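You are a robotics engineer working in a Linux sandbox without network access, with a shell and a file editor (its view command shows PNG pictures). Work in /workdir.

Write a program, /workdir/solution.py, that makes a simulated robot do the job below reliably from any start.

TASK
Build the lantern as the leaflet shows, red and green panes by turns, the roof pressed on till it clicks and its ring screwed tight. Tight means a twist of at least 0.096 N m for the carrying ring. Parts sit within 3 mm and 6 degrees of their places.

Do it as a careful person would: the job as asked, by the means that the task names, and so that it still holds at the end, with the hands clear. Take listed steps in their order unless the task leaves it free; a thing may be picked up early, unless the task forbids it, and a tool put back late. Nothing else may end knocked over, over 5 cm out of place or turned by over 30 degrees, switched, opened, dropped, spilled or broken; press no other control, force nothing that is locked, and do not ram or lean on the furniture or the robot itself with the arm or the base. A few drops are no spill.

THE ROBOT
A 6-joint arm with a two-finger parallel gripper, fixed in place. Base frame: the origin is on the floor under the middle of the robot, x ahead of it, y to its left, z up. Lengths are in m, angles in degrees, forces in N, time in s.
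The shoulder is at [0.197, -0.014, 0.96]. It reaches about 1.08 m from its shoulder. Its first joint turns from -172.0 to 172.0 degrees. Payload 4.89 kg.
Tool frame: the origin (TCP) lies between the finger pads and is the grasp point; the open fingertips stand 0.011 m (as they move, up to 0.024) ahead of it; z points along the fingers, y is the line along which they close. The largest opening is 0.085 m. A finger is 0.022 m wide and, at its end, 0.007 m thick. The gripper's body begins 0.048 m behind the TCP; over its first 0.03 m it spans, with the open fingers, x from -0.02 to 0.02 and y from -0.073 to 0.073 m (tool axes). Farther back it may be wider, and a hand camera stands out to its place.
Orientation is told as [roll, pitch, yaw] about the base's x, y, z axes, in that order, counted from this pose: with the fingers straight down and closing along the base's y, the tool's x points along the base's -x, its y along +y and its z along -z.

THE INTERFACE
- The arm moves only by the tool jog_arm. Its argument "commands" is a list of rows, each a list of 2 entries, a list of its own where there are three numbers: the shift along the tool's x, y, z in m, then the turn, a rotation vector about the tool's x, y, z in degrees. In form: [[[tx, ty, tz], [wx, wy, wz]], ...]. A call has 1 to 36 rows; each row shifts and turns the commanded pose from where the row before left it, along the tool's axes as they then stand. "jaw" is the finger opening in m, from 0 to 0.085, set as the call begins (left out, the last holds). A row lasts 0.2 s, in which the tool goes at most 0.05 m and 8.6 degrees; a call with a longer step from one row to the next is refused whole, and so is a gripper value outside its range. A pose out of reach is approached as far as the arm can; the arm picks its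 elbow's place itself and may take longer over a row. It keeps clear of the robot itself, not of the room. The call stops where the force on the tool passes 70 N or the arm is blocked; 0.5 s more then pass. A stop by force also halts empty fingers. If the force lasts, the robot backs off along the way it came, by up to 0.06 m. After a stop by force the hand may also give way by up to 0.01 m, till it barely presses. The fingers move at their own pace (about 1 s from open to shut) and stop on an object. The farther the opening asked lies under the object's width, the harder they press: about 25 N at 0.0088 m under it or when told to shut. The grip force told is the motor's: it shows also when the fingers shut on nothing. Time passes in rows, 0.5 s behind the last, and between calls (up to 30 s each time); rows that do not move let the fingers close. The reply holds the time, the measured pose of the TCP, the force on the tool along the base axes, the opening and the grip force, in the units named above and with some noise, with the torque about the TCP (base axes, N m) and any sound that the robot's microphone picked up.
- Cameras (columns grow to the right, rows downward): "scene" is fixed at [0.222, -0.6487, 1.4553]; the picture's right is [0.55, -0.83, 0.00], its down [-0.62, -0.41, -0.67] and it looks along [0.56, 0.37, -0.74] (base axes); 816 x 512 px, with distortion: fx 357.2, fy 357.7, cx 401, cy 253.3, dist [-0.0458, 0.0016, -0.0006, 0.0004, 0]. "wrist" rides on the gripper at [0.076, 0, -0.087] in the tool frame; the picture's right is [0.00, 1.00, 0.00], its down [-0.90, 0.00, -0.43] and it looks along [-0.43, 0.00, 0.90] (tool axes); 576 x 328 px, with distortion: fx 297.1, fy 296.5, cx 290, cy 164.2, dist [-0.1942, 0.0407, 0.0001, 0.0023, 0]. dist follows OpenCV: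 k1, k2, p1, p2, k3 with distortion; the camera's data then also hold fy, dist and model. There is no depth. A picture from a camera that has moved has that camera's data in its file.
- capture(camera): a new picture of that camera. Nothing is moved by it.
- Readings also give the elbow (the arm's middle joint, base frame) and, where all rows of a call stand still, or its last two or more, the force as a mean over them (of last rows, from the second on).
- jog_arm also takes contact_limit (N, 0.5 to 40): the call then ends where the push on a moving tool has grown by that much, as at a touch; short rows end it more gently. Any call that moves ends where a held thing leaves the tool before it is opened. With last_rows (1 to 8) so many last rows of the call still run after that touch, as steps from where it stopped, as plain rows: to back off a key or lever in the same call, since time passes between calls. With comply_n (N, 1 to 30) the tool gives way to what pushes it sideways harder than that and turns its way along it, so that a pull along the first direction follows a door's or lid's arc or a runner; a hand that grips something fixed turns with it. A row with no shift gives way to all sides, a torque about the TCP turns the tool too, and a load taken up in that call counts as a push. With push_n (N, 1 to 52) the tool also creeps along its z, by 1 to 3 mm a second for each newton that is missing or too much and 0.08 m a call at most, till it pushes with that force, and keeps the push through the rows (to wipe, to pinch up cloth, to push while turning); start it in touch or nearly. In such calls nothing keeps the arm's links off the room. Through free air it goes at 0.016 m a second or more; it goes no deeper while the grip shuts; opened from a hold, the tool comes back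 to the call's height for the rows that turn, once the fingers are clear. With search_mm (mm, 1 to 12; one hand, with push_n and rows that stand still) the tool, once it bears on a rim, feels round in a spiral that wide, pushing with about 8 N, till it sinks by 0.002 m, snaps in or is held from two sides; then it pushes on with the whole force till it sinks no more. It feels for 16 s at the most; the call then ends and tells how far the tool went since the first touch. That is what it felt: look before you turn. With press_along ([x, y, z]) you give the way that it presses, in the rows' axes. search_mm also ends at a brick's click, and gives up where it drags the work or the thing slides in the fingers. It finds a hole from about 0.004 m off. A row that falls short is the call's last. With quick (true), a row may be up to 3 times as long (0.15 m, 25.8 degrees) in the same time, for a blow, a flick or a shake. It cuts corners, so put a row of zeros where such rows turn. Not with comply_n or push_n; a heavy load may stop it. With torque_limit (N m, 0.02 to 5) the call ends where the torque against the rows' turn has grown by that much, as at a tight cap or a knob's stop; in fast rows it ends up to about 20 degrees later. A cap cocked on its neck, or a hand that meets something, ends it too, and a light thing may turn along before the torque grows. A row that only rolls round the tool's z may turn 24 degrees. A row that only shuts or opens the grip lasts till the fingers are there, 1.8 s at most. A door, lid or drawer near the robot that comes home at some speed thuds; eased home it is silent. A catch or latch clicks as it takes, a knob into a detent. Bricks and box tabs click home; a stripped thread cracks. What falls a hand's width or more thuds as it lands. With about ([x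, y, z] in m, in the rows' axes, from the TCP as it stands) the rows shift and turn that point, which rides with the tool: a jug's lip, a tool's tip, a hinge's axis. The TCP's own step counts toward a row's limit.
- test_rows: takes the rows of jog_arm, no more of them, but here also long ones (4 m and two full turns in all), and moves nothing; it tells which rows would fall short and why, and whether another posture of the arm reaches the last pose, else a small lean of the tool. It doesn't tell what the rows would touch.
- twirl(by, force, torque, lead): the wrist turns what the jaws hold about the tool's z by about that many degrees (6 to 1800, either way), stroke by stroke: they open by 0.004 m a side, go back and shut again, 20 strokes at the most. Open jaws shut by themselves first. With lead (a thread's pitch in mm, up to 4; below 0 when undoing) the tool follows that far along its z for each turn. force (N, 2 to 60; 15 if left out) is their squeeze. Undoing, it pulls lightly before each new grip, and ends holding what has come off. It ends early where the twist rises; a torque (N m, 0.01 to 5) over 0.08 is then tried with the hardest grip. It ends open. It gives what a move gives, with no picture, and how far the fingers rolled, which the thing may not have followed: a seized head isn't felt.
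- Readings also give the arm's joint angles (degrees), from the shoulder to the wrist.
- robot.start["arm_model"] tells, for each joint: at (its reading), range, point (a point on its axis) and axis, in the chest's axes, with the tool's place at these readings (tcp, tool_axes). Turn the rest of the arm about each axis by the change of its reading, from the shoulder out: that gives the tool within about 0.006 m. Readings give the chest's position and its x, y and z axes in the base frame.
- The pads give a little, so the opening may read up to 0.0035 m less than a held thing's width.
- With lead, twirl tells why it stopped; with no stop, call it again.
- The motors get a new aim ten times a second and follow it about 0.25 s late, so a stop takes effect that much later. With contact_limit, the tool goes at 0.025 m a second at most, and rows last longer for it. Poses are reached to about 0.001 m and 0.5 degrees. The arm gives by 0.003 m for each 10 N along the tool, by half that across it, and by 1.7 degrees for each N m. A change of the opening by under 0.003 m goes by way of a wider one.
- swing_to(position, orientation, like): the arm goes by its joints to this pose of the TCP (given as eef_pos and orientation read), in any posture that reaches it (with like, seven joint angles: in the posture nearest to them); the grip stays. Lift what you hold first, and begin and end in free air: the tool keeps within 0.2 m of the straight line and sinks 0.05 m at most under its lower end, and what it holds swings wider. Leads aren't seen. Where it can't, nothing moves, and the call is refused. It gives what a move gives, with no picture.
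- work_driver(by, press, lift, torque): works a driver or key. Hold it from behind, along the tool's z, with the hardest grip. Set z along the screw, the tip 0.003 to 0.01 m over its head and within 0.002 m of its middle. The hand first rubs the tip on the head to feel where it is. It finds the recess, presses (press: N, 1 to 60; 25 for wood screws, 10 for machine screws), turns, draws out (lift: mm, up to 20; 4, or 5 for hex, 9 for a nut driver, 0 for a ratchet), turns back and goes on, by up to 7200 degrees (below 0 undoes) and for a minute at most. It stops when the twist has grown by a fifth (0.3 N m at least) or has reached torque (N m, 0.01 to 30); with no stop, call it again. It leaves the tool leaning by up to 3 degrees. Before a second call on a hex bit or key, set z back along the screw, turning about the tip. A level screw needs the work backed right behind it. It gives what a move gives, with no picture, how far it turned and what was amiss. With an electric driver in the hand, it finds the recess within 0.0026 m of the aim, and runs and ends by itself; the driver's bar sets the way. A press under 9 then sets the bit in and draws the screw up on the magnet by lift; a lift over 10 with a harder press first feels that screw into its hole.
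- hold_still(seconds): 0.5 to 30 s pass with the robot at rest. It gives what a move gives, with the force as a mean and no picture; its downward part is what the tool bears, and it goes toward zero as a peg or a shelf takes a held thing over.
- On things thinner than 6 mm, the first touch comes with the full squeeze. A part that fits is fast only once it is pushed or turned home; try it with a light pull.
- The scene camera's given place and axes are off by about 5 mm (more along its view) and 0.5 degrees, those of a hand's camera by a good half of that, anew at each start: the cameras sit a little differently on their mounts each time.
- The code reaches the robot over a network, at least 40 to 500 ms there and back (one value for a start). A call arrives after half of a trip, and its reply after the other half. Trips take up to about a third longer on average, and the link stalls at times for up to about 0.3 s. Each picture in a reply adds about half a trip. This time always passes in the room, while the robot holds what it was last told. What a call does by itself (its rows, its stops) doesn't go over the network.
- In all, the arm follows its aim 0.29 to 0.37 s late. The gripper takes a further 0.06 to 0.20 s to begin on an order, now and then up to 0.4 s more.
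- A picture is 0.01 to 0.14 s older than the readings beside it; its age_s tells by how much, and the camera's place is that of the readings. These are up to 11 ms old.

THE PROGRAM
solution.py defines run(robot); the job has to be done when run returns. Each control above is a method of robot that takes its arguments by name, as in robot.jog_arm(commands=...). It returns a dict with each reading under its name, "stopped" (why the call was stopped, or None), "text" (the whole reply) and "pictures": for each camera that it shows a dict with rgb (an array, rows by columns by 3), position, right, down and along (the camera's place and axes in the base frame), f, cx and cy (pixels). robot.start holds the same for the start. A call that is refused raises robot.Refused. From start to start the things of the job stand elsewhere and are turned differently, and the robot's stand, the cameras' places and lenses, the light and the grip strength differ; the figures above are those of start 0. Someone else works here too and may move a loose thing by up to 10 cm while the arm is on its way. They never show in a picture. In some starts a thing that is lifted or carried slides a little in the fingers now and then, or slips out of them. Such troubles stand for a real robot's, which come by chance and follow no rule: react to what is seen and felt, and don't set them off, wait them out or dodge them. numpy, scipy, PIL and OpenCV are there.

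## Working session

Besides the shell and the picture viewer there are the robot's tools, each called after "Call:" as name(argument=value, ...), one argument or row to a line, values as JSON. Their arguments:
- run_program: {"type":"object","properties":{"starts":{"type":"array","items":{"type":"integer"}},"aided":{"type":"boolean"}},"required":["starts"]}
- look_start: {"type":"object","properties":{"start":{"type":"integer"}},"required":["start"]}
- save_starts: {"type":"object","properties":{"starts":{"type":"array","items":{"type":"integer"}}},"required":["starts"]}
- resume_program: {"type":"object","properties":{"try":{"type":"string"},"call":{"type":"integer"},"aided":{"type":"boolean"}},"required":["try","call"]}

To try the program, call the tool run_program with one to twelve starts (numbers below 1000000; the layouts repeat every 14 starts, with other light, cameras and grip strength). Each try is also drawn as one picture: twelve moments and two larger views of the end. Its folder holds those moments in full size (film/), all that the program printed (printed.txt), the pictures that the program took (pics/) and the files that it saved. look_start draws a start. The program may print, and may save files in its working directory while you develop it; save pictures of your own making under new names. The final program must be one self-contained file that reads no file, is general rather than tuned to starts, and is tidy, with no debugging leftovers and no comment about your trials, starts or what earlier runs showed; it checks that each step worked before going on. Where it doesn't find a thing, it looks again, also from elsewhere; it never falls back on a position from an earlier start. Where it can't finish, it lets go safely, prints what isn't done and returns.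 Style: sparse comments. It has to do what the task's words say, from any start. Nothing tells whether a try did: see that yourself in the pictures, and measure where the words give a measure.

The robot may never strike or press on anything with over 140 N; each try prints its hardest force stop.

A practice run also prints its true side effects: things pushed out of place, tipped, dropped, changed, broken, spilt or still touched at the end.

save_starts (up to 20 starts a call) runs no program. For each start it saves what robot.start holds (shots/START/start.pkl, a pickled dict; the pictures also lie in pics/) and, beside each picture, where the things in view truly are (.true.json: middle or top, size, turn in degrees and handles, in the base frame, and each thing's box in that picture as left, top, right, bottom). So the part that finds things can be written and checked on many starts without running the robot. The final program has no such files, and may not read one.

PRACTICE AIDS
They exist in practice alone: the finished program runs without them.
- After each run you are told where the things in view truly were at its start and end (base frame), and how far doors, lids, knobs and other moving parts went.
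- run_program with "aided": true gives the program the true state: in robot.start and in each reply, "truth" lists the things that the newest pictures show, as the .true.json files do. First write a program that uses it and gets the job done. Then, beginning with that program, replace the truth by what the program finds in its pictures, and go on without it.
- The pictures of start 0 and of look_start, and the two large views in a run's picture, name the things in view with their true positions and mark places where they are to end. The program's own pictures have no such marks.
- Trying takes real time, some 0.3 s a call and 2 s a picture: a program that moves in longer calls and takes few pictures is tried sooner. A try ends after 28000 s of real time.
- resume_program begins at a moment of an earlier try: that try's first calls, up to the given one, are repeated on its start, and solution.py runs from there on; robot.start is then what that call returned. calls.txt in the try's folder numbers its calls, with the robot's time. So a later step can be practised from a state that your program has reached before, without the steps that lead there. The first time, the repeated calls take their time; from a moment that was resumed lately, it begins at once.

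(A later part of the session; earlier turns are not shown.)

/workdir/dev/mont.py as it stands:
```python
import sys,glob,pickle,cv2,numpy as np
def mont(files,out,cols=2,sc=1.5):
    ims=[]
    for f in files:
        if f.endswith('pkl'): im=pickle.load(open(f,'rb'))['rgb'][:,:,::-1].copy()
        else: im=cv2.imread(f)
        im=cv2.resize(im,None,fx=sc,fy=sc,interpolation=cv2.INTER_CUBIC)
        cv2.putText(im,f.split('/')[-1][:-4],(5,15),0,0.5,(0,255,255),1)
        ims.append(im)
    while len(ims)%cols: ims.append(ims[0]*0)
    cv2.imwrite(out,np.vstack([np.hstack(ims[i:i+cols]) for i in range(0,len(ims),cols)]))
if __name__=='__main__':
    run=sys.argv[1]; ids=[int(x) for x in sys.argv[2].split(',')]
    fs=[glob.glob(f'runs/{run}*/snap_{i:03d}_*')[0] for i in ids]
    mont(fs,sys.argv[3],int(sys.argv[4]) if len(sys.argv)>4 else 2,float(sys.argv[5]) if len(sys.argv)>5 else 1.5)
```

Call:
run_program(
  starts=[0],
)

```text
start 0: the program ran to its end; ended at 124 s after 84 calls; force stops 0; side effects: none; picture: runs/003_start0/film.png
truly, at the start (base frame, m): lantern base middle [0.681, -0.349, 0.795], turned -113.0 degrees; red glass pane middle [0.841, -0.035, 0.779], turned -45.0 degrees; red glass pane middle [0.813, -0.064, 0.779], turned -45.0 degrees; green glass pane middle [0.785, -0.092, 0.779], turned -45.0 degrees; red glass pane middle [0.757, -0.12, 0.779], turned -45.0 degrees; green glass pane middle [0.728, -0.148, 0.779], turned -45.0 degrees; green glass pane middle [0.7, -0.177, 0.779], turned -45.0 degrees; pierced band middle [0.46, -0.417, 0.762], turned -45.0 degrees; pierced band middle [0.431, -0.445, 0.762], turned -45.0 degrees; pierced band middle [0.403, -0.474, 0.762], turned -45.0 degrees;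 pierced band middle [0.375, -0.502, 0.762], turned -45.0 degrees; pierced band middle [0.346, -0.53, 0.762], turned -45.0 degrees; pierced band middle [0.318, -0.559, 0.762], turned -45.0 degrees; candle cup middle [0.898, -0.125, 0.765], turned -2.0 degrees; tea light middle [0.859, -0.205, 0.748], turned -41.0 degrees; lantern roof middle [0.6, -0.54, 0.777], turned 127.0 degrees
truly, at the end (base frame, m): lantern base middle [0.681, -0.349, 0.795], turned -113.0 degrees; red glass pane middle [0.841, -0.035, 0.779], turned -45.0 degrees; red glass pane middle [0.813, -0.064, 0.779], turned -45.0 degrees; green glass pane middle [0.785, -0.092, 0.779], turned -45.0 degrees; red glass pane middle [0.757, -0.12, 0.779], turned -45.0 degrees; green glass pane middle [0.728, -0.148, 0.779], turned -45.0 degrees; green glass pane middle [0.7, -0.177, 0.779], turned -45.0 degrees; pierced band middle [0.46, -0.417, 0.762], turned -45.0 degrees; pierced band middle [0.431, -0.445, 0.762], turned -45.0 degrees; pierced band middle [0.403, -0.474, 0.762], turned -45.0 degrees; pierced band middle [0.375, -0.502, 0.762], turned -45.0 degrees; pierced band middle [0.346, -0.53, 0.762], turned -45.0 degrees; pierced band middle [0.318, -0.559, 0.762], turned -45.0 degrees; candle cup middle [0.898, -0.125, 0.765], turned -2.0 degrees; tea light middle [0.859, -0.205, 0.748], turned -41.0 degrees; lantern roof middle [0.6, -0.54, 0.777], turned 127.0 degrees
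0.7  0.7  0.1] [ 0.14 -0.   -0.  ]
z+20 t 17.3 [ -0.8   0.7 -20.7] [ 0.14 -0.   -0.  ]
z+20 t 18.6 [ -0.6   0.9 -39.9] [ 0.14 -0.   -0.  ]
z+20 t 19.9 [ -0.5   0.7 -59. ] [ 0.14 -0.   -0.  ]
z-20 t 22.9 [ -1.1   1.4 -38.9] [ 0.14 -0.   -0.  ]
z-20 t 25.5 [ -0.3   0.7 -19.5] [ 0.14 -0.   -0.  ]
z-20 t 28.2 [-1.1  1.3 -0.3] [ 0.14 -0.   -0.  ]
move t 30.4 [-0.5  0.3  0.4] [0.06 0.21 0.2 ]
zero t 31.5 [-0.9 -0.2  0.5] [0.1  0.02 0.1 ]
zero t 32.4 [-0.9 -0.2  0.5] [0.1  0.02 0.1 ]
zero t 33.3 [-0.8 -0.2  0.5] [0.1  0.02 0.1 ]
hold t 35.9 [-0.9 -0.2  0.5] [0.1  0.02 0.1 ]
corr t 36.8 [ 0.6 -0.5  0.3] [-0.26 -0.25  0.1 ]
corr t 37.7 [0.  0.5 0.5] [0.1  0.02 0.1 ]
corr t 38.6 [-0.1 -0.9 -0.6] [ 0.1   0.02 -0.4 ]
corr t 39.5 [0.1 0.6 0.4] [0.1  0.02 0.1 ]
x+.5 t 40.5 [0.1 0.5 0.3] [0.1  0.02 0.1 ]
x+.5 t 41.4 [-0.4  1.3  0.6] [0.1  0.02 0.1 ]
x+.5 t 42.3 [-1.4  0.9  0.5] [0.1  0.02 0.1 ]
x+.5 t 43.2 [-1.6 -0.6 -0.4] [0.1  0.02 0.1 ]
z+20 t 44.6 [ -1.7   0.5 -20.2] [0.1  0.02 0.1 ]
z+20 t 45.9 [ -2.    0.3 -40.3] [0.1  0.02 0.1 ]
z+20 t 47.2 [ -1.7   0.4 -61.1] [0.1  0.02 0.1 ]
z-20 t 49.9 [ -1.7  -0.1 -40.5] [0.1  0.02 0.1 ]
z-20 t 52.6 [ -1.7  -0.2 -20.1] [0.1  0.02 0.1 ]
z-20 t 55.4 [-1.6  0.  -1.5] [0.1  0.02 0.1 ]
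{'stopped': None, 'text': 'would fall short: row 1 (row 1: joint 3 at its end (1 is at the shoulder); short by 0.107 m and 0.0 degrees; no clear posture reaches the last pose from here)', 'would fall short': 'row 1 (row 1: joint 3 at its end (1 is at the shoulder); short by 0.107 m and 0.0 degrees; no clear posture reaches the last pose from here)', 'pictures': {}}
{'stopped': None, 'text': 'every row is in reach', 'every row is in reach': '', 'pictures': {}}
baseside t 60.2 [1.7 1.3 1.8] [ 0.02  0.26 -0.14]
baseside t 63.3 [-1.2  1.5 -0.8] [ 0.17 -0.17  0.07]
basetop t 66.8 [-0.1  0.3 -0.6] [-0.14  0.   -0.  ]
basetop t 70.4 [ 0.1 -1.3  1.2] [0.07 0.21 0.1 ]
basetop t 76.2 [0.2 0.3 1. ] [ 0.07 -0.07 -0.2 ]
roofside t 81.2 [ 0.3 -1.7  2. ] [-0.17  0.03  0.16]
ringside t 85.4 [-2.   1.3 -0.5] [ 0.09  0.19 -0.17]
ringside t 89.3 [ 0.4 -3.2  1.3] [-0.4 -0.   0.1]
ring t 93.7 [ 1.9 -0.6  1.6] [ 0.42 -0.28 -0.1 ]
ring t 98.8 [ 0.3  0.1 -1. ] [-0.28  0.28 -0.1 ]
bandside t 104.2 [ 0.9 -0.5  1.7] [0.33 0.24 0.08]
band t 108.3 [ 0.7 -0.6  1.2] [0.  0.  0.2]
paneside t 114.1 [ 0.5 -1.3  1.3] [ 0.07  0.07 -0.2 ]
cupside t 118.5 [-0.8  2.1 -0.8] [-0.17  0.19  0.07]
low teaside [ 0.859      -0.18008329  0.80979765]
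teaside t 122.3 [0.2 1.5 1.7] [ 0.1 -0.  -0.2]
```

```bash
cd /workdir; cut -c1-700 runs/003_start0/printed.txt; python3 dev/mont.py 003 0,1,2,5 v/a.png;  python3 dev/mont.py 003 6,7,10,12,13,14 v/b.png
```

```text
move t 3.0 [0.7 1.6 1.1] [ 0.14 -0.   -0.  ]
zero t 4.0 [0.2 1.2 1.2] [ 0.14 -0.   -0.  ]
zero t 4.9 [0.3 1.2 1.2] [ 0.14 -0.   -0.  ]
zero t 5.8 [0.3 1.2 1.2] [ 0.14 -0.   -0.  ]
hold t 8.4 [0.3 1.2 1.2] [ 0.14 -0.   -0.  ]
corr t 9.4 [-0.2  0.  -1.1] [ 0.14 -0.   -0.  ]
corr t 10.3 [-0.3 -0.2  0.1] [-0.57  0.14 -0.  ]
corr t 11.3 [-0.3 -0.2  0. ] [ 0.21 -0.07 -0.  ]
corr t 12.2 [-0.3 -0.3  0.1] [ 0.14 -0.   -0.  ]
x+.5 t 13.2 [-0.3 -0.2  0.1] [ 0.14 -0.   -0.  ]
x+.5 t 14.1 [-0.7  0.8  0.1] [ 0.14 -0.   -0.  ]
x+.5 t 15.0 [-0.7  0.7  0. ] [ 0.14 -0.   -0.  ]
x+.5 t 15.9 [-0.7  0.7  0.1] [ 0.14 -0.   -0.  ]
z+20 t 17.3 [ -0.8   0.7 -20.7] [ 0.14 -0.   -0.  ]
z+20 t 18.6 [ -0.6   0.9 -39.9] [ 0.14 -0.   -0.  ]
z+20 t 19.9 [ -0.5   0.7 -59. ] [ 0.14 -0.   -0.  ]
z-20 t 22.9 [ -1.1   1.4 -38.9] [ 0.14 -0.   -0.  ]
z-20 t 25.5 [ -0.3   0.7 -19.5] [ 0.14 -0.   -0.  ]
z-20 t 28.2 [-1.1  1.3 -0.3] [ 0.14 -0.   -0.  ]
move t 30.4 [-0.5  0.3  0.4] [0.06 0.21 0.2 ]
zero t 31.5 [-0.9 -0.2  0.5] [0.1  0.02 0.1 ]
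zero t 32.4 [-0.9 -0.2  0.5] [0.1  0.02 0.1 ]
zero t 33.3 [-0.8 -0.2  0.5] [0.1  0.02 0.1 ]
hold t 35.9 [-0.9 -0.2  0.5] [0.1  0.02 0.1 ]
corr t 36.8 [ 0.6 -0.5  0.3] [-0.26 -0.25  0.1 ]
corr t 37.7 [0.  0.5 0.5] [0.1  0.02 0.1 ]
corr t 38.6 [-0.1 -0.9 -0.6] [ 0.1   0.02 -0.4 ]
corr t 39.5 [0.1 0.6 0.4] [0.1  0.02 0.1 ]
x+.5 t 40.5 [0.1 0.5 0.3] [0.1  0.02 0.1 ]
x+.5 t 41.4 [-0.4  1.3  0.6] [0.1  0.02 0.1 ]
x+.5 t 42.3 [-1.4  0.9  0.5] [0.1  0.02 0.1 ]
x+.5 t 43.2 [-1.6 -0.6 -0.4] [0.1  0.02 0.1 ]
z+20 t 44.6 [ -1.7   0.5 -20.2] [0.1  0.02 0.1 ]
z+20 t 45.9 [ -2.    0.3 -40.3] [0.1  0.02 0.1 ]
z+20 t 47.2 [ -1.7   0.4 -61.1] [0.1  0.02 0.1 ]
z-20 t 49.9 [ -1.7  -0.1 -40.5] [0.1  0.02 0.1 ]
z-20 t 52.6 [ -1.7  -0.2 -20.1] [0.1  0.02 0.1 ]
z-20 t 55.4 [-1.6  0.  -1.5] [0.1  0.02 0.1 ]
{'stopped': None, 'text': 'would fall short: row 1 (row 1: joint 3 at its end (1 is at the shoulder); short by 0.107 m and 0.0 degrees; no clear posture reaches the last pose from here)', 'would fall short': 'row 1 (row 1: joint 3 at its end (1 is at the shoulder); short by 0.107 m and 0.0 degrees; no clear posture reaches the last pose from here)', 'pictures': {}}
{'stopped': None, 'text': 'every row is in reach', 'every row is in reach': '', 'pictures': {}}
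baseside t 60.2 [1.7 1.3 1.8] [ 0.02  0.26 -0.14]
baseside t 63.3 [-1.2  1.5 -0.8] [ 0.17 -0.17  0.07]
basetop t 66.8 [-0.1  0.3 -0.6] [-0.14  0.   -0.  ]
basetop t 70.4 [ 0.1 -1.3  1.2] [0.07 0.21 0.1 ]
basetop t 76.2 [0.2 0.3 1. ] [ 0.07 -0.07 -0.2 ]
roofside t 81.2 [ 0.3 -1.7  2. ] [-0.17  0.03  0.16]
ringside t 85.4 [-2.   1.3 -0.5] [ 0.09  0.19 -0.17]
ringside t 89.3 [ 0.4 -3.2  1.3] [-0.4 -0.   0.1]
ring t 93.7 [ 1.9 -0.6  1.6] [ 0.42 -0.28 -0.1 ]
ring t 98.8 [ 0.3  0.1 -1. ] [-0.28  0.28 -0.1 ]
bandside t 104.2 [ 0.9 -0.5  1.7] [0.33 0.24 0.08]
band t 108.3 [ 0.7 -0.6  1.2] [0.  0.  0.2]
paneside t 114.1 [ 0.5 -1.3  1.3] [ 0.07  0.07 -0.2 ]
cupside t 118.5 [-0.8  2.1 -0.8] [-0.17  0.19  0.07]
low teaside [ 0.859      -0.18008329  0.80979765]
teaside t 122.3 [0.2 1.5 1.7] [ 0.1 -0.  -0.2]
```

View /workdir/v/a.png

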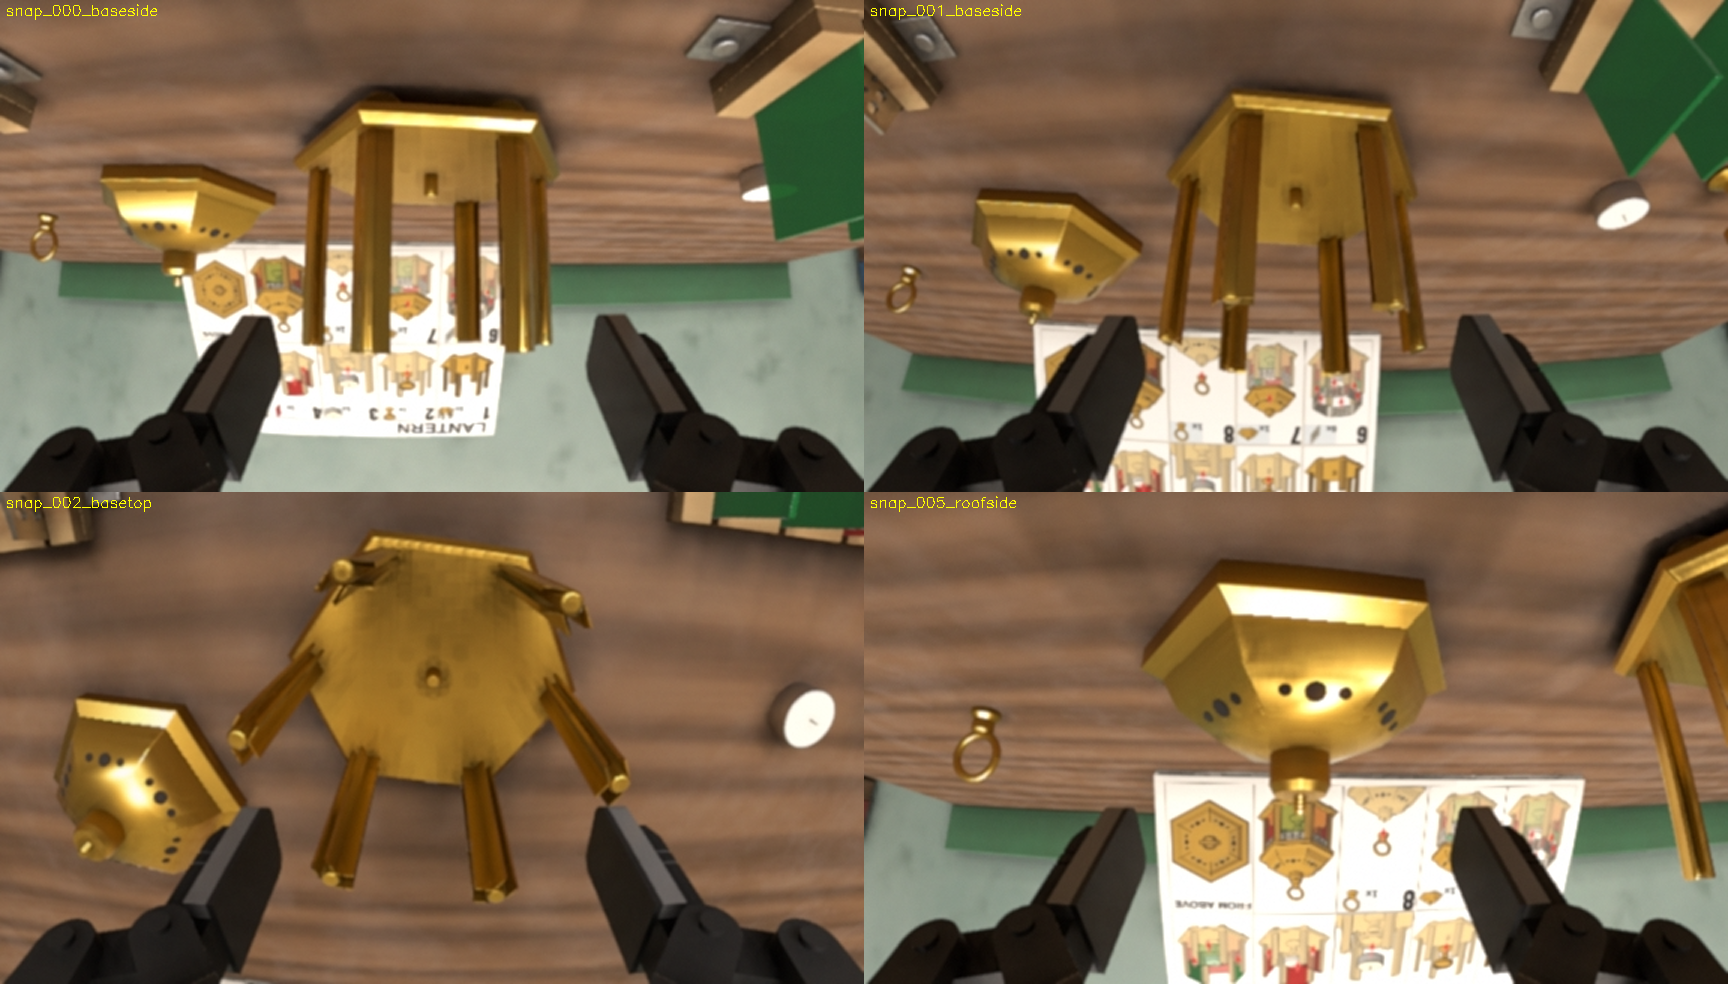

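View /workdir/v/b.png

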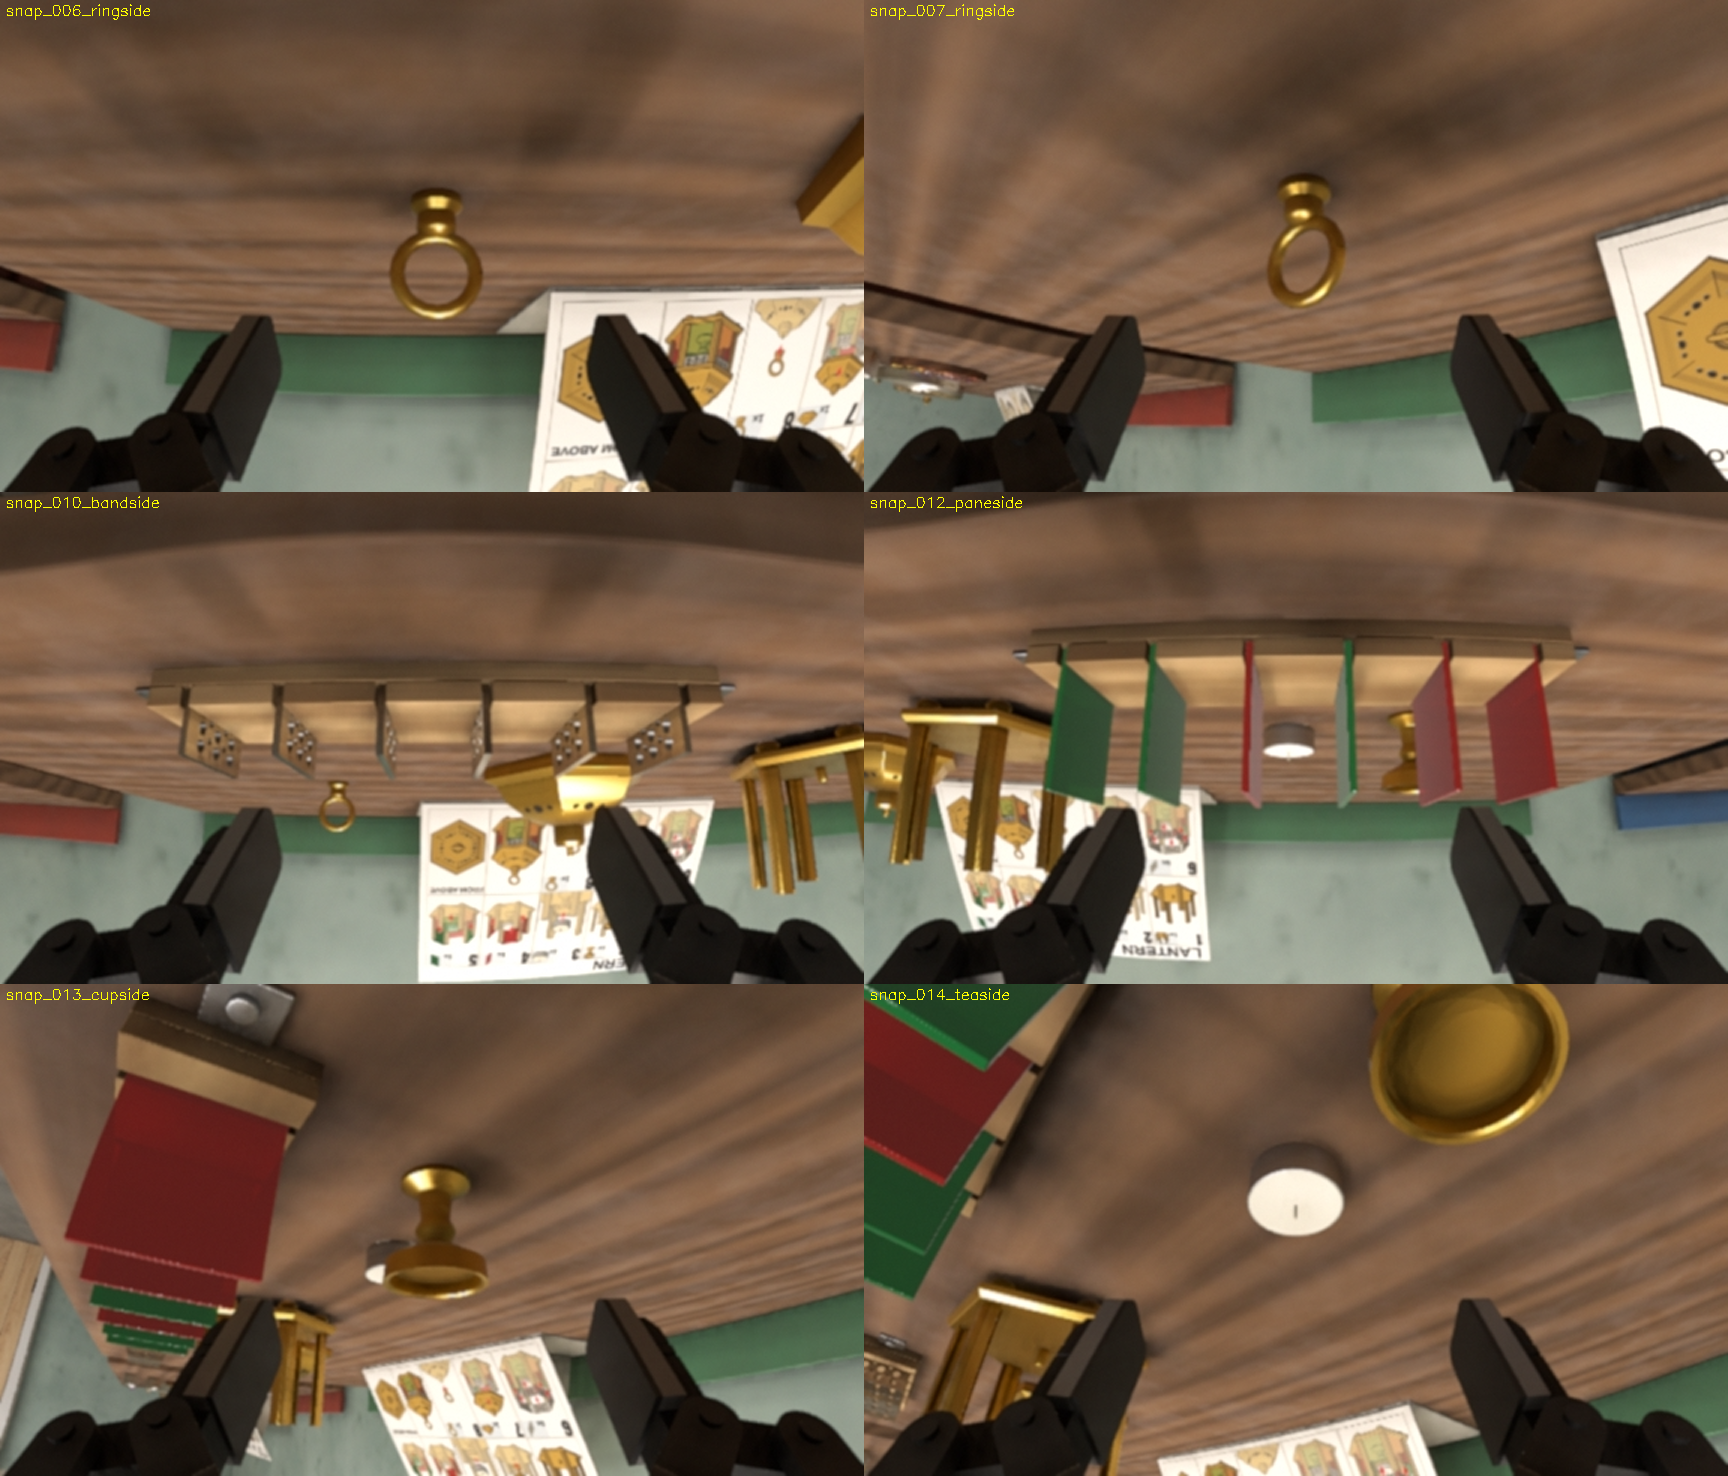

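```bash
cd /workdir; cat > dev/vis0.py <<'EOF'
import numpy as np, cv2, pickle, glob
from scipy.spatial.transform import Rotation as Rot
np.set_printoptions(precision=3,suppress=True,linewidth=200)
class Shot:
    def __init__(s,d):
        s.d=d; s.rgb=d['rgb'].astype(np.float32)
        s.C0=Rot.from_matrix(np.array([d['right'],d['down'],d['along']]).T).as_matrix(); s.p0=np.array(d['position'],float)
        s.f=np.array([d['f'],d['fy']]); s.c=np.array([d['cx'],d['cy']]); s.k=np.array(d['dist'])
        s.mount(np.zeros(6))
        R,G,B=[s.rgb[...,i] for i in range(3)]
        m=(R>G*1.12)&(R<G*1.7)&(G>B*1.05)&(G<B*1.6)&(G>45)
        s.wood=np.median(s.rgb[m],axis=0)
        n=s.rgb/s.wood
        s.n=n
        s.yel=(n[...,0]*.3+n[...,1]*.7-n[...,2]).astype(np.float32)
        s.lum=(n[...,0]*.3+n[...,1]*.7).astype(np.float32)
    def mount(s,h):
        s.C=s.C0@Rot.from_rotvec(h[3:6]).as_matrix(); s.p=s.p0+s.C0@h[:3]
        s.h=h
    def flat(s,P):
        q=(P-s.p)@s.C; return q[...,:2]/np.maximum(q[...,2:],1e-3)
    def bend(s,q):
        x,y=q[...,0],q[...,1]; r=x*x+y*y; k=s.k; g=1+r*(k[0]+r*k[1])
        o=np.stack([x*g+2*k[2]*x*y+k[3]*(r+2*x*x),y*g+k[2]*(r+2*y*y)+2*k[3]*x*y],-1)
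        if len(s.h)>6: return o*s.f*(1+s.h[6])+s.c+s.h[7:9]*300
        return o*s.f+s.c
    def px(s,P): return s.bend(s.flat(P))
    def ray(s,uv):
        K=np.array([[s.f[0],0,s.c[0]],[0,s.f[1],s.c[1]],[0,0,1]])
        x=cv2.undistortPoints(np.array([[uv]],float),K,s.k)[0,0]
        return s.C@np.array([x[0],x[1],1])
    def onz(s,uv,z):
        r=s.ray(uv); return s.p+r*(z-s.p[2])/r[2]
def load(run,i): return Shot(pickle.load(open(glob.glob(f'runs/{run}*/snap_{i:03d}_*')[0],'rb')))
def circle(r,z,n=48,a0=0):
    a=a0+np.arange(n)*2*np.pi/n
    return np.stack([r*np.cos(a),r*np.sin(a),np.full(n,z)],1)
def lathe(prof,n=48,a0=0): return np.vstack([circle(r,z,n,a0) for r,z in prof])
def box(x0,x1,y0,y1,z0,z1): return np.array([[x,y,z] for x in(x0,x1) for y in(y0,y1) for z in(z0,z1)],float)
def rz(a): c,s=np.cos(a),np.sin(a); return np.array([[c,-s,0],[s,c,0],[0,0,1]])
def outline(shot,parts,gap=3.0):
    hulls=[];S=[];o=0
    for P in parts:
        q=shot.flat(P)*300
        idx=cv2.convexHull(q.astype(np.float32),returnPoints=False)[:,0]
        a=q[idx]; e=np.roll(a,-1,0)-a; L=np.linalg.norm(e,axis=1)+1e-9
        n=np.stack([e[:,1],-e[:,0]],1)/L[:,None]
        hulls.append((n,(n*a).sum(1)))
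        cs=np.r_[0,np.cumsum(L)]; t=np.arange(gap/2,cs[-1],gap); k=np.searchsorted(cs,t)-1; u=(t-cs[k])/L[k]
        S.append(np.c_[idx[k]+o,np.roll(idx,-1)[k]+o,u,a[k]+e[k]*u[:,None],n[k]]); o+=len(P)
    S=np.vstack(S); keep=np.ones(len(S),bool)
    for d in (0.3,3.0):
        x=S[:,3:5]+S[:,5:7]*d
        for n,c in hulls: keep&=((x@n.T-c).max(1)>0)
    S=S[keep&(np.hypot(S[:,3],S[:,4])<400)]
    return S[:,0].astype(int),S[:,1].astype(int),S[:,2:3],S[:,3:5]/300,S[:,5:7]
def sample(img,uv): return cv2.remap(img,uv[...,0].astype(np.float32),uv[...,1].astype(np.float32),cv2.INTER_CUBIC,borderMode=cv2.BORDER_REPLICATE)
def measure(shot,parts,reach,kind='brass'):
    i,j,u,q,n=outline(shot,parts)
    uv=shot.bend(q); t=shot.bend(q+np.c_[-n[:,1],n[:,0]]*1e-3)-uv; t/=np.linalg.norm(t,axis=1)[:,None]; n=np.c_[t[:,1],-t[:,0]]
    s=np.arange(-reach-3,reach+3.01,0.5)
    pts=uv[:,None]+n[:,None]*s[None,:,None]
    img=shot.yel if kind=='brass' else shot.n[...,2].astype(np.float32)
    y=sum(sample(img,pts+t[:,None]*k) for k in(-1,0,1))/3; l=sample(shot.lum,pts)
    g=(y[:,4:-8]-y[:,8:-4])
    out=y[:,11:-1]/(l[:,11:-1]+.1); inn=y[:,2:-10]/(l[:,2:-10]+.1)
    ok=(out<0.2)&(inn>0.25)&(l[:,11:-1]>0.42) if kind=='brass' else g>0
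    pk=np.zeros_like(ok); pk[:,1:-1]=(g[:,1:-1]>=g[:,2:])&(g[:,1:-1]>g[:,:-2])
    sc=np.where(ok&pk&(g>0.1),np.minimum(g,.3)/(1+(s[6:-6]/reach)**2),0)
    k=sc.argmax(1); r=np.arange(len(k)); good=sc[r,k]>0; k=np.clip(k,1,g.shape[1]-2)
    a,b,c=g[r,k-1],g[r,k],g[r,k+1]; d=s[6:-6][k]+0.25*(a-c)/np.minimum(a-2*b+c,-1e-6)
    e=uv+n*d[:,None]; h,w=img.shape
    good&=(e[:,0]>4)&(e[:,0]<w-5)&(e[:,1]>4)&(e[:,1]<h-5)
    return i[good],j[good],u[good],e[good],n[good]
def draw(shot,parts,sc=3,meas=None,crop=True):
    im=cv2.resize(shot.rgb[:,:,::-1].astype(np.uint8),None,fx=sc,fy=sc,interpolation=cv2.INTER_CUBIC)
    uv=shot.bend(outline(shot,parts,1.5)[3])
    for p in (uv+.5)*sc-.5: cv2.circle(im,tuple(np.round(p).astype(int)),0,(255,255,0),-1)
    if meas is not None:
        for p in (meas+.5)*sc-.5: cv2.circle(im,tuple(np.round(p).astype(int)),1,(255,0,255),-1)
    if crop:
        lo=np.maximum((uv.min(0)-10)*sc,0).astype(int); hi=((uv.max(0)+10)*sc).astype(int); im=im[lo[1]:hi[1],lo[0]:hi[0]]
    return im
def tile(ims,out,cols=3):
    h=max(i.shape[0] for i in ims); w=max(i.shape[1] for i in ims)
    ims=[cv2.copyMakeBorder(i,0,h-i.shape[0],0,w-i.shape[1],0) for i in ims]
    while len(ims)%cols: ims.append(ims[0]*0)
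    cv2.imwrite(out,np.vstack([np.hstack(ims[i:i+cols]) for i in range(0,len(ims),cols)]))
def fit(jobs,x,sig,setup,reaches=(8,6,4,3,2,2,2)):
    """jobs: (shot,model(x)->parts,kind); x dict of scalars; sig dict of prior sigmas"""
    names=list(sig); x=dict(x); x0=dict(x)
    for reach in reaches:
        setup(x); M=[measure(s,m(x),reach,k) for s,m,k in jobs]
        def res(x):
            setup(x); cache={}; o=[]
            for (s,m,k),(i,j,u,e,n) in zip(jobs,M):
                if m not in cache: cache[m]=np.vstack(m(x))
                V=cache[m]; o.append(((s.px(V[i]*(1-u)+V[j]*u)-e)*n).sum(1))
            return np.concatenate(o)
        r=res(x); J=np.stack([(res({**x,k:x[k]+1e-5})-r)/1e-5 for k in names],1)
        dx=np.zeros(len(names)); P=np.array([1/sig[k]**2 for k in names]); off=np.array([x[k]-x0[k] for k in names])
        for it in range(6):
            e=r+J@dx; w=1/(1+(e/(0.2*reach))**2)
            H=J.T@(J*w[:,None])+np.diag(P); dx=np.linalg.solve(H,-J.T@(w*r)-P*off)
        for k,d in zip(names,dx): x[k]+=d
    r=res(x); sd=np.sqrt(np.diag(np.linalg.inv(H)))
    print('n',len(r),'mad',np.median(abs(r)).round(3),'rms',r.std().round(3))
    print(' '.join(f'{k}={x[k]*1000:.2f}({s*1000:.2f})' for k,s in zip(names,sd)))
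    return x,M
EOF
cat > dev/g1.py <<'EOF'
import sys; sys.path.insert(0,'dev')
from vis0 import *
def basem(x):
    k=1/np.cos(np.pi/6)
    parts=[lathe([(x['a']*k,x['z0']),(x['a']*k,x['z1']),(x['a2']*k,x['z2'])],6,np.pi/6)]
    for i in range(6):
        Q=rz(i*np.pi/3); A=x['A']; e=A*np.tan(np.pi/6)
        for sg in(1,-1):
            parts.append(box(A-x['wi'],A+x['wo'],sg*x['g'],sg*x['g2'],x['z2'],x['H'])@Q.T)
        parts.append((lathe([(x['rc'],x['z2']),(x['rc'],x['H2'])],16)+[A,e,0])@Q.T)
    return [p@rz(x['yaw']).T+[x['x'],x['y'],x['z']] for p in parts]
if __name__=='__main__':
    shots=[load('002',i) for i in range(2,15)]+[load('003',i) for i in range(0,5)]
    x=dict(x=.681,y=-.349,z=.74,yaw=np.radians(-113),a=.065,a2=.063,z0=.005,z1=.011,z2=.014,A=.054,wi=.003,wo=.003,g=.022,g2=.029,H=.11,H2=.11,rc=.004,**{f'h{i}':0 for i in range(9)})
    def setup(x):
        for s in shots: s.mount(np.array([x[f'h{i}'] for i in range(9)]))
    sig=dict(x=.01,y=.01,yaw=.1,**{f'h{i}':.01 for i in range(6)},**{k:.003 for k in 'a a2 z0 z1 z2 A wi wo g g2 H H2 rc'.split()})
    jobs=[(s,basem,'brass') for s in shots]
    x,M=fit(jobs,x,sig,setup)
    pickle.dump(x,open('dev/basefit.pkl','wb'))
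    tile([draw(shots[i],basem(x),3,M[i][3]) for i in (0,1,7,13,15,16)],'v/a.png')
    sig.update(h6=.01,h7=.01,h8=.01)
    x,M=fit(jobs,x,sig,setup,(2,2,2))
EOF
time python3 dev/g1.py
```

```text
n 6355 mad 0.229 rms 0.386
x=680.68(0.02) y=-348.77(0.02) yaw=-1966.53(0.56) h0=0.54(0.07) h1=0.49(0.09) h2=3.54(0.13) h3=-4.60(0.45) h4=1.66(0.34) h5=5.00(0.35) a=64.50(0.04) a2=62.40(0.90) z0=10.44(0.22) z1=14.42(0.17) z2=16.63(0.63) A=51.84(0.05) wi=1.88(0.07) wo=5.45(0.05) g=22.98(0.02) g2=29.02(0.32) H=109.70(0.12) H2=109.24(0.14) rc=5.60(0.05)
n 6356 mad 0.229 rms 0.385
x=680.68(0.02) y=-348.76(0.02) yaw=-1966.48(0.57) h0=0.54(0.08) h1=0.46(0.12) h2=3.81(0.36) h3=-5.01(1.97) h4=1.60(1.41) h5=4.98(0.36) a=64.51(0.04) a2=62.25(0.90) z0=10.47(0.22) z1=14.50(0.18) z2=16.76(0.63) A=51.85(0.05) wi=1.89(0.07) wo=5.45(0.05) g=22.98(0.02) g2=29.07(0.27) H=109.70(0.12) H2=109.24(0.15) rc=5.59(0.05) h6=-1.57(1.65) h7=-0.05(1.49) h8=0.22(2.27)
real	0m4.256s
user	0m3.188s
sys	0m0.379s
```

View /workdir/v/a.png

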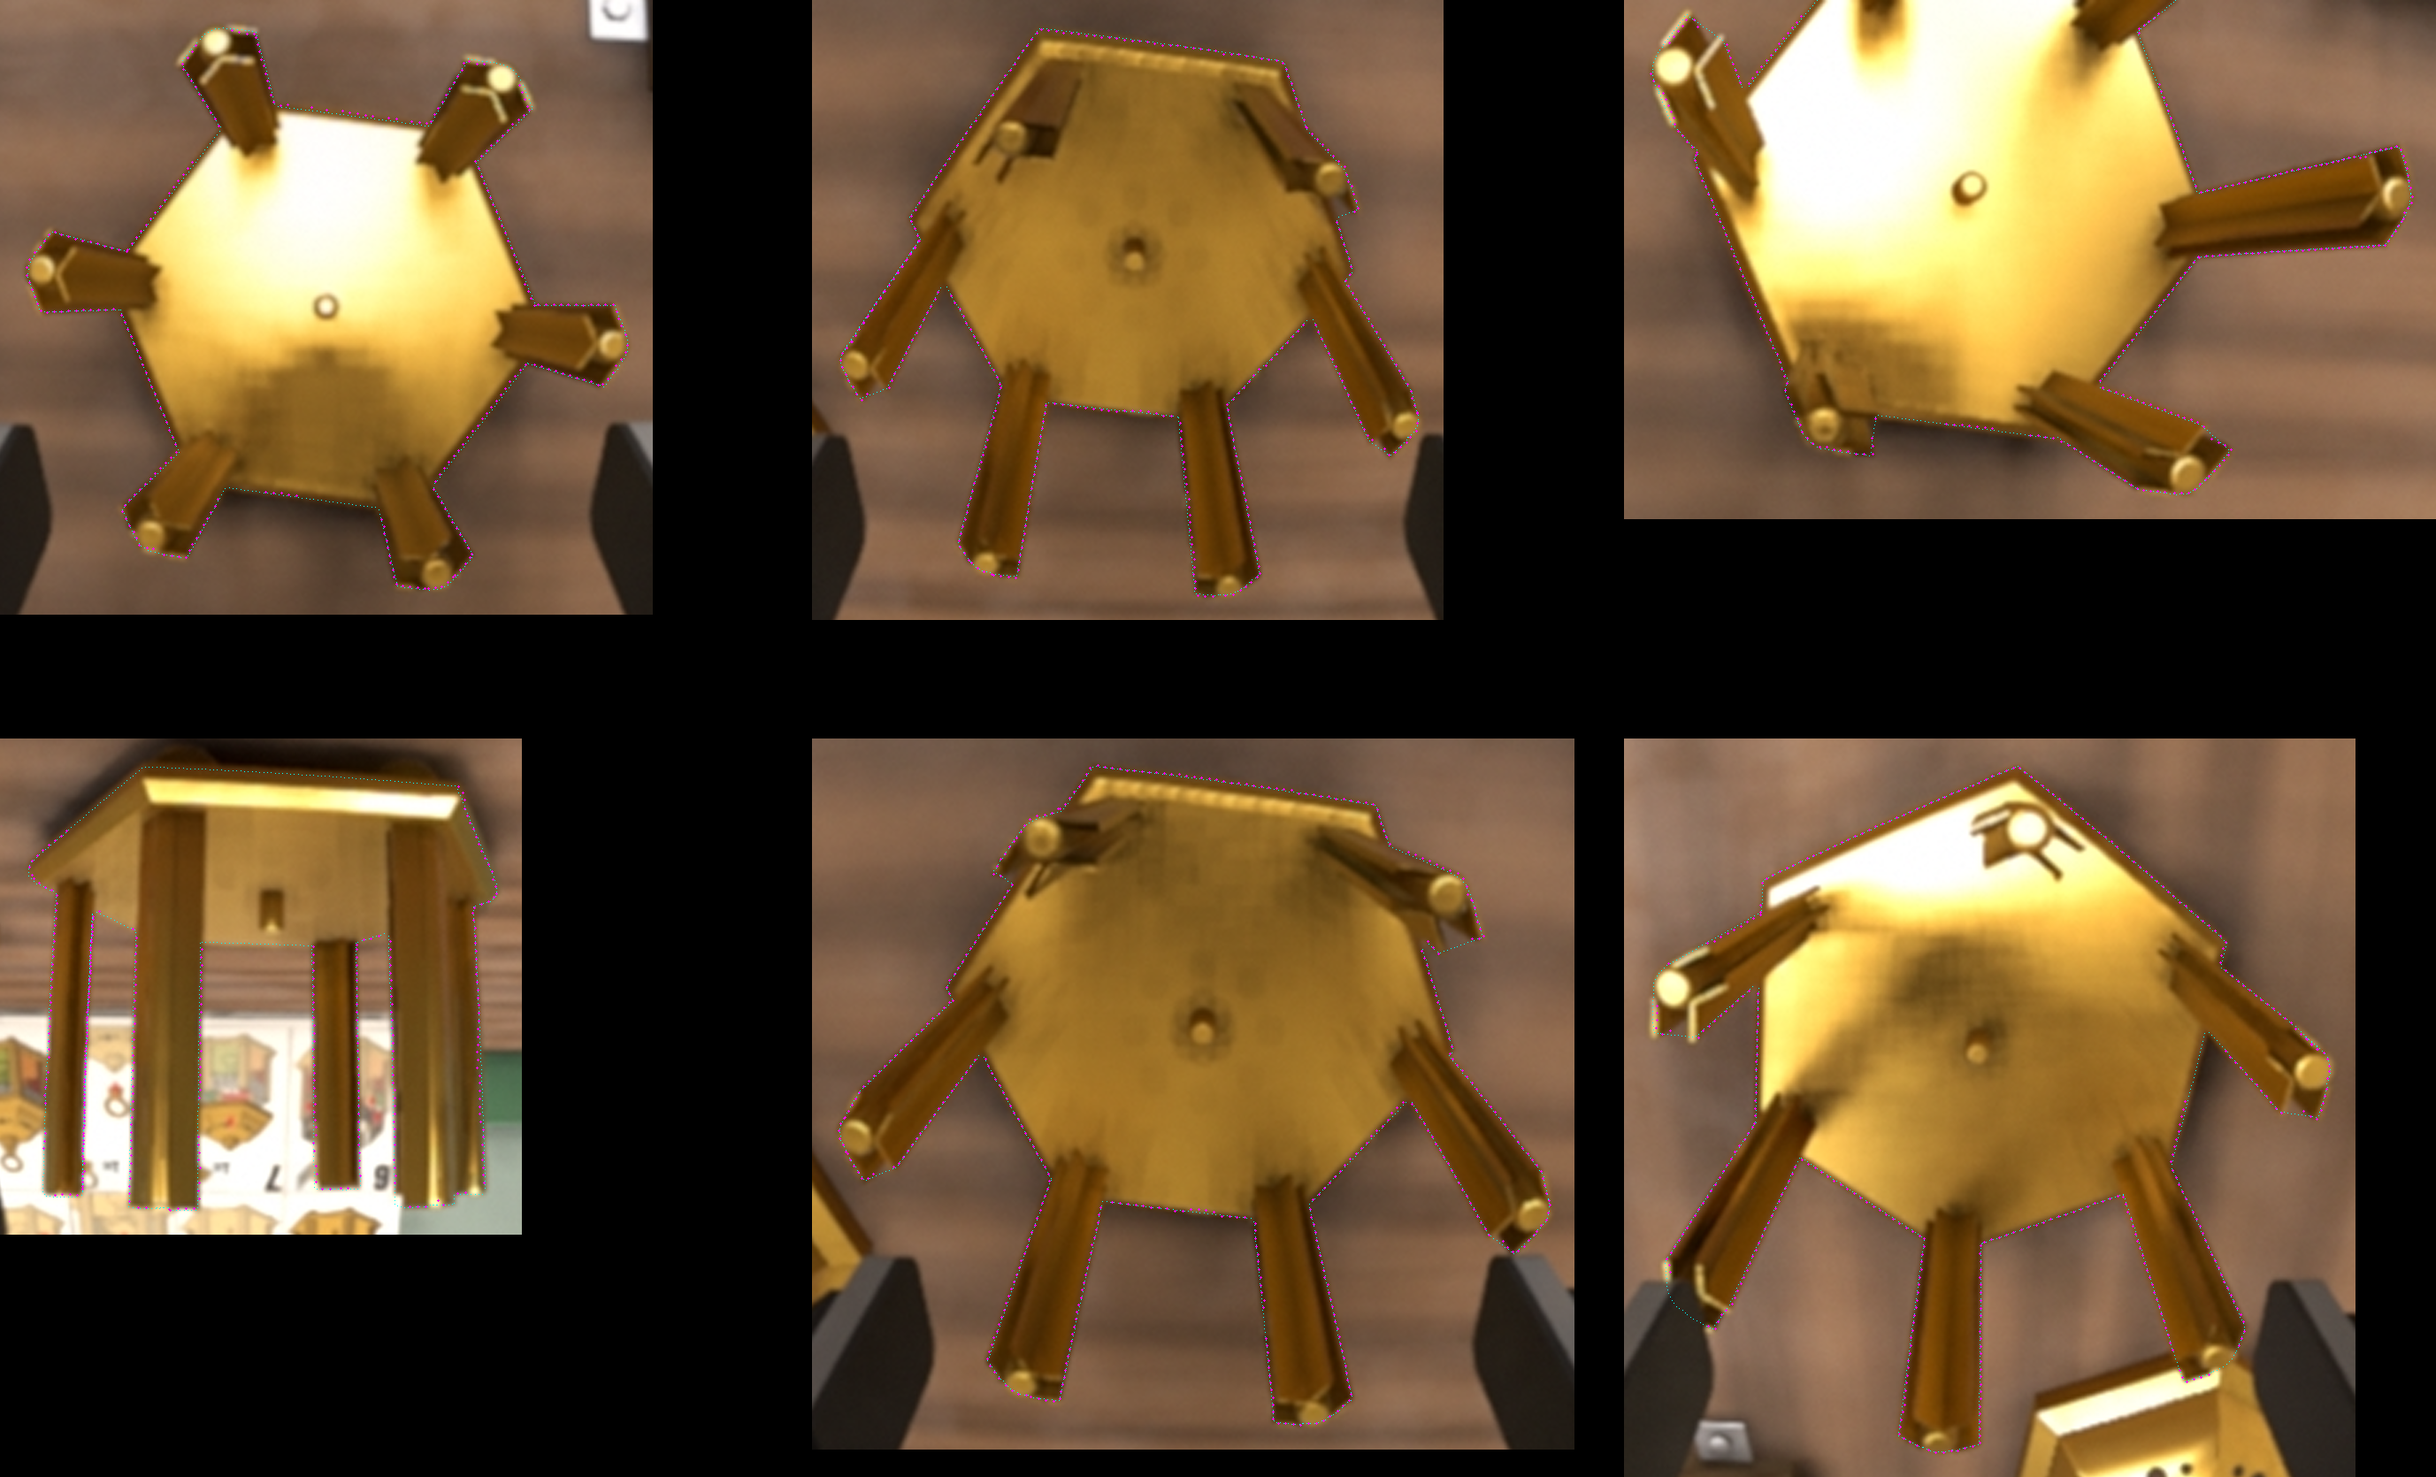

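```bash
cd /workdir; cat > dev/g2.py <<'EOF'
import sys; sys.path.insert(0,'dev')
from vis0 import *
k=1/np.cos(np.pi/6)
def place(parts,x): return [p@rz(x['yaw']).T+[x['x'],x['y'],x['z']] for p in parts]
def basem(x):
    parts=[lathe([(x['a']*k,x['z0']),(x['a']*k,x['z1']),(x['a2']*k,x['z2'])],6,np.pi/6)]
    for i in range(6):
        Q=rz(i*np.pi/3); A=x['A']; e=x['Rc']
        for sg in(1,-1):
            parts.append(box(A-x['w'],A+x['w'],sg*x['g'],sg*x['g2'],x['z2'],x['H'])@Q.T)
        parts.append((lathe([(x['rc'],x['z2']),(x['rc'],x['H'])],16)+[e/k,e/2,0])@Q.T)
    return place(parts,x)
shots=[load('002',i) for i in range(2,15)]+[load('003',i) for i in range(0,5)]
x=pickle.load(open('dev/basefit.pkl','rb')); x.update(A=.0537,w=.0036,Rc=.062,rc=.0036,g2=.03,H=.11)
def setup(x):
    for s in shots: s.mount(np.array([x[f'h{i}'] for i in range(6)]))
sig=dict(x=.01,y=.01,yaw=.1,**{f'h{i}':.01 for i in range(6)},**{k:.002 for k in 'a a2 z0 z1 z2 A w g g2 H Rc rc'.split()})
x,M=fit([(s,basem,'brass') for s in shots],x,sig,setup,(3,2,2,2))
h=np.array([x[f'h{i}'] for i in range(6)]); np.save('dev/h0.npy',h)
def L(lst):
    o=[load(*a) for a in lst]
    for s in o: s.mount(h)
    return o
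def stack(prof,n=48,a0=0): return [lathe(prof[i:i+2],n,a0) for i in range(len(prof)-1)]
def roofm(x):
    return place([lathe([(x['a']*k,0),(x['a']*k,x['z1']),(x['a2']*k,x['z2'])],6,np.pi/6),
      lathe([(x['a2']*k,x['z2']),(x['a3']*k,x['z3']),(x['a4']*k,x['z4']),(x['rk']*k,x['z5'])],6,np.pi/6),
      lathe([(x['rk'],.04),(x['rk'],x['zk'])]),lathe([(x['rs'],.05),(x['rs'],x['zs'])],16)],x)
sh=L([('002',i) for i in (15,16,17,18)]+[('003',i) for i in (0,1,5)])
x=dict(x=.6,y=-.54,z=.74,yaw=np.radians(127),a=.063,z1=.008,a2=.054,z2=.017,a3=.042,z3=.034,a4=.028,z4=.045,z5=.052,rk=.011,zk=.066,rs=.0025,zs=.074)
sig={k:.003 for k in x if k!='z'}; sig['yaw']=.1
x,M=fit([(s,roofm,'brass') for s in sh],x,sig,lambda x:0)
ims=[draw(sh[i],roofm(x),3,M[i][3]) for i in (2,6)]
def cupm(x):
    return place([lathe([(x['rf'],0),(x['rf'],x['zf']),(x['rs'],x['z1'])]),lathe([(x['rs'],.005),(x['rs'],.04)]),lathe([(x['rs'],x['z2']),(x['R'],x['z3']),(x['R'],x['H'])])],x)
sh=L([('002',i) for i in (22,24,25,26)]+[('003',i) for i in (13,14)])
x=dict(x=.898,y=-.125,z=.74,yaw=0,rf=.015,zf=.002,z1=.008,rs=.007,z2=.035,R=.0225,z3=.042,H=.05)
sig={k:.003 for k in x if k not in('z','yaw')}
x,M=fit([(s,cupm,'brass') for s in sh],x,sig,lambda x:0)
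ims+=[draw(sh[i],cupm(x),5,M[i][3]) for i in (4,)]
def ringm(x):
    parts=[lathe([(x['rf'],0),(x['rf'],x['zf']),(x['rs'],x['z1'])]),lathe([(x['rs'],.003),(x['rs'],x['z2']),(.003,x['z2']+.003)])]
    a=np.arange(25)*np.pi/12; b=np.arange(12)*np.pi/6
    T=np.stack([(x['R']+x['r']*np.cos(b))[None]*np.cos(a)[:,None],np.tile(x['r']*np.sin(b),(25,1)),x['zc']+(x['R']+x['r']*np.cos(b))[None]*np.sin(a)[:,None]],-1)
    return place(parts+[T[i:i+2].reshape(-1,3) for i in range(24)],x)
sh=L([('002',i) for i in (15,17,19)]+[('003',i) for i in (5,6,7,8,9)])
x=dict(x=.493,y=-.727,z=.74,yaw=np.radians(45),rf=.01,zf=.002,z1=.005,rs=.0068,z2=.014,R=.014,r=.0027,zc=.032)
sig={k:.003 for k in x if k not in('z',)}; sig['yaw']=.5
x,M=fit([(s,ringm,'brass') for s in sh],x,sig,lambda x:0)
ims+=[draw(sh[i],ringm(x),5,M[i][3]) for i in (4,5)]
def team(x): return place([lathe([(x['R'],x['H']-1e-5),(x['R'],x['H'])])],x)
sh=L([('002',i) for i in (2,3,4,22,23,24,25,26)]+[('003',i) for i in (12,14)])
x=dict(x=.859,y=-.205,z=.74,yaw=0,R=.018,H=.016)
x,M=fit([(s,team,'white') for s in sh],x,dict(x=.01,y=.01,R=.003,H=.003),lambda x:0)
ims+=[draw(sh[i],team(x),5,M[i][3]) for i in (9,)]
tile(ims,'v/a.png')
EOF
time python3 dev/g2.py
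```

```text
n 6337 mad 0.231 rms 0.391
x=680.67(0.02) y=-348.77(0.02) yaw=-1966.60(0.56) h0=0.53(0.07) h1=0.46(0.09) h2=3.51(0.13) h3=-4.76(0.45) h4=1.66(0.34) h5=5.07(0.35) a=64.50(0.04) a2=62.23(0.83) z0=10.50(0.22) z1=14.45(0.17) z2=16.79(0.59) A=53.63(0.03) w=3.67(0.03) g=22.98(0.02) g2=29.10(0.21) H=109.60(0.11) Rc=62.72(0.24) rc=2.90(0.22)
n 1042 mad 0.246 rms 0.421
x=600.30(0.06) y=-539.72(0.06) yaw=2216.02(1.58) a=62.56(0.07) z1=11.09(0.24) a2=54.46(1.01) z2=15.59(1.13) a3=42.78(1.12) z3=32.70(1.17) a4=27.89(2.35) z4=44.78(1.87) z5=52.00(3.00) rk=12.24(0.19) zk=64.52(0.30) rs=2.13(0.60) zs=73.49(0.83)
n 475 mad 0.377 rms 0.653
x=898.25(0.07) y=-124.82(0.08) rf=15.82(0.13) zf=1.38(0.69) z1=8.47(1.22) rs=7.13(0.29) z2=32.77(0.58) R=22.19(0.07) z3=42.63(0.38) H=50.24(0.16)
n 792 mad 0.206 rms 0.383
x=495.99(0.04) y=-729.11(0.06) yaw=705.67(4.79) rf=10.15(0.08) zf=3.11(0.39) z1=5.71(1.02) rs=7.31(0.15) z2=13.40(0.52) R=14.92(0.04) r=2.63(0.03) zc=30.95(0.08)
n 450 mad 0.212 rms 0.386
x=858.45(0.09) y=-204.72(0.09) R=19.00(0.05) H=17.07(0.12)
real	0m3.382s
user	0m2.437s
sys	0m0.422s
```

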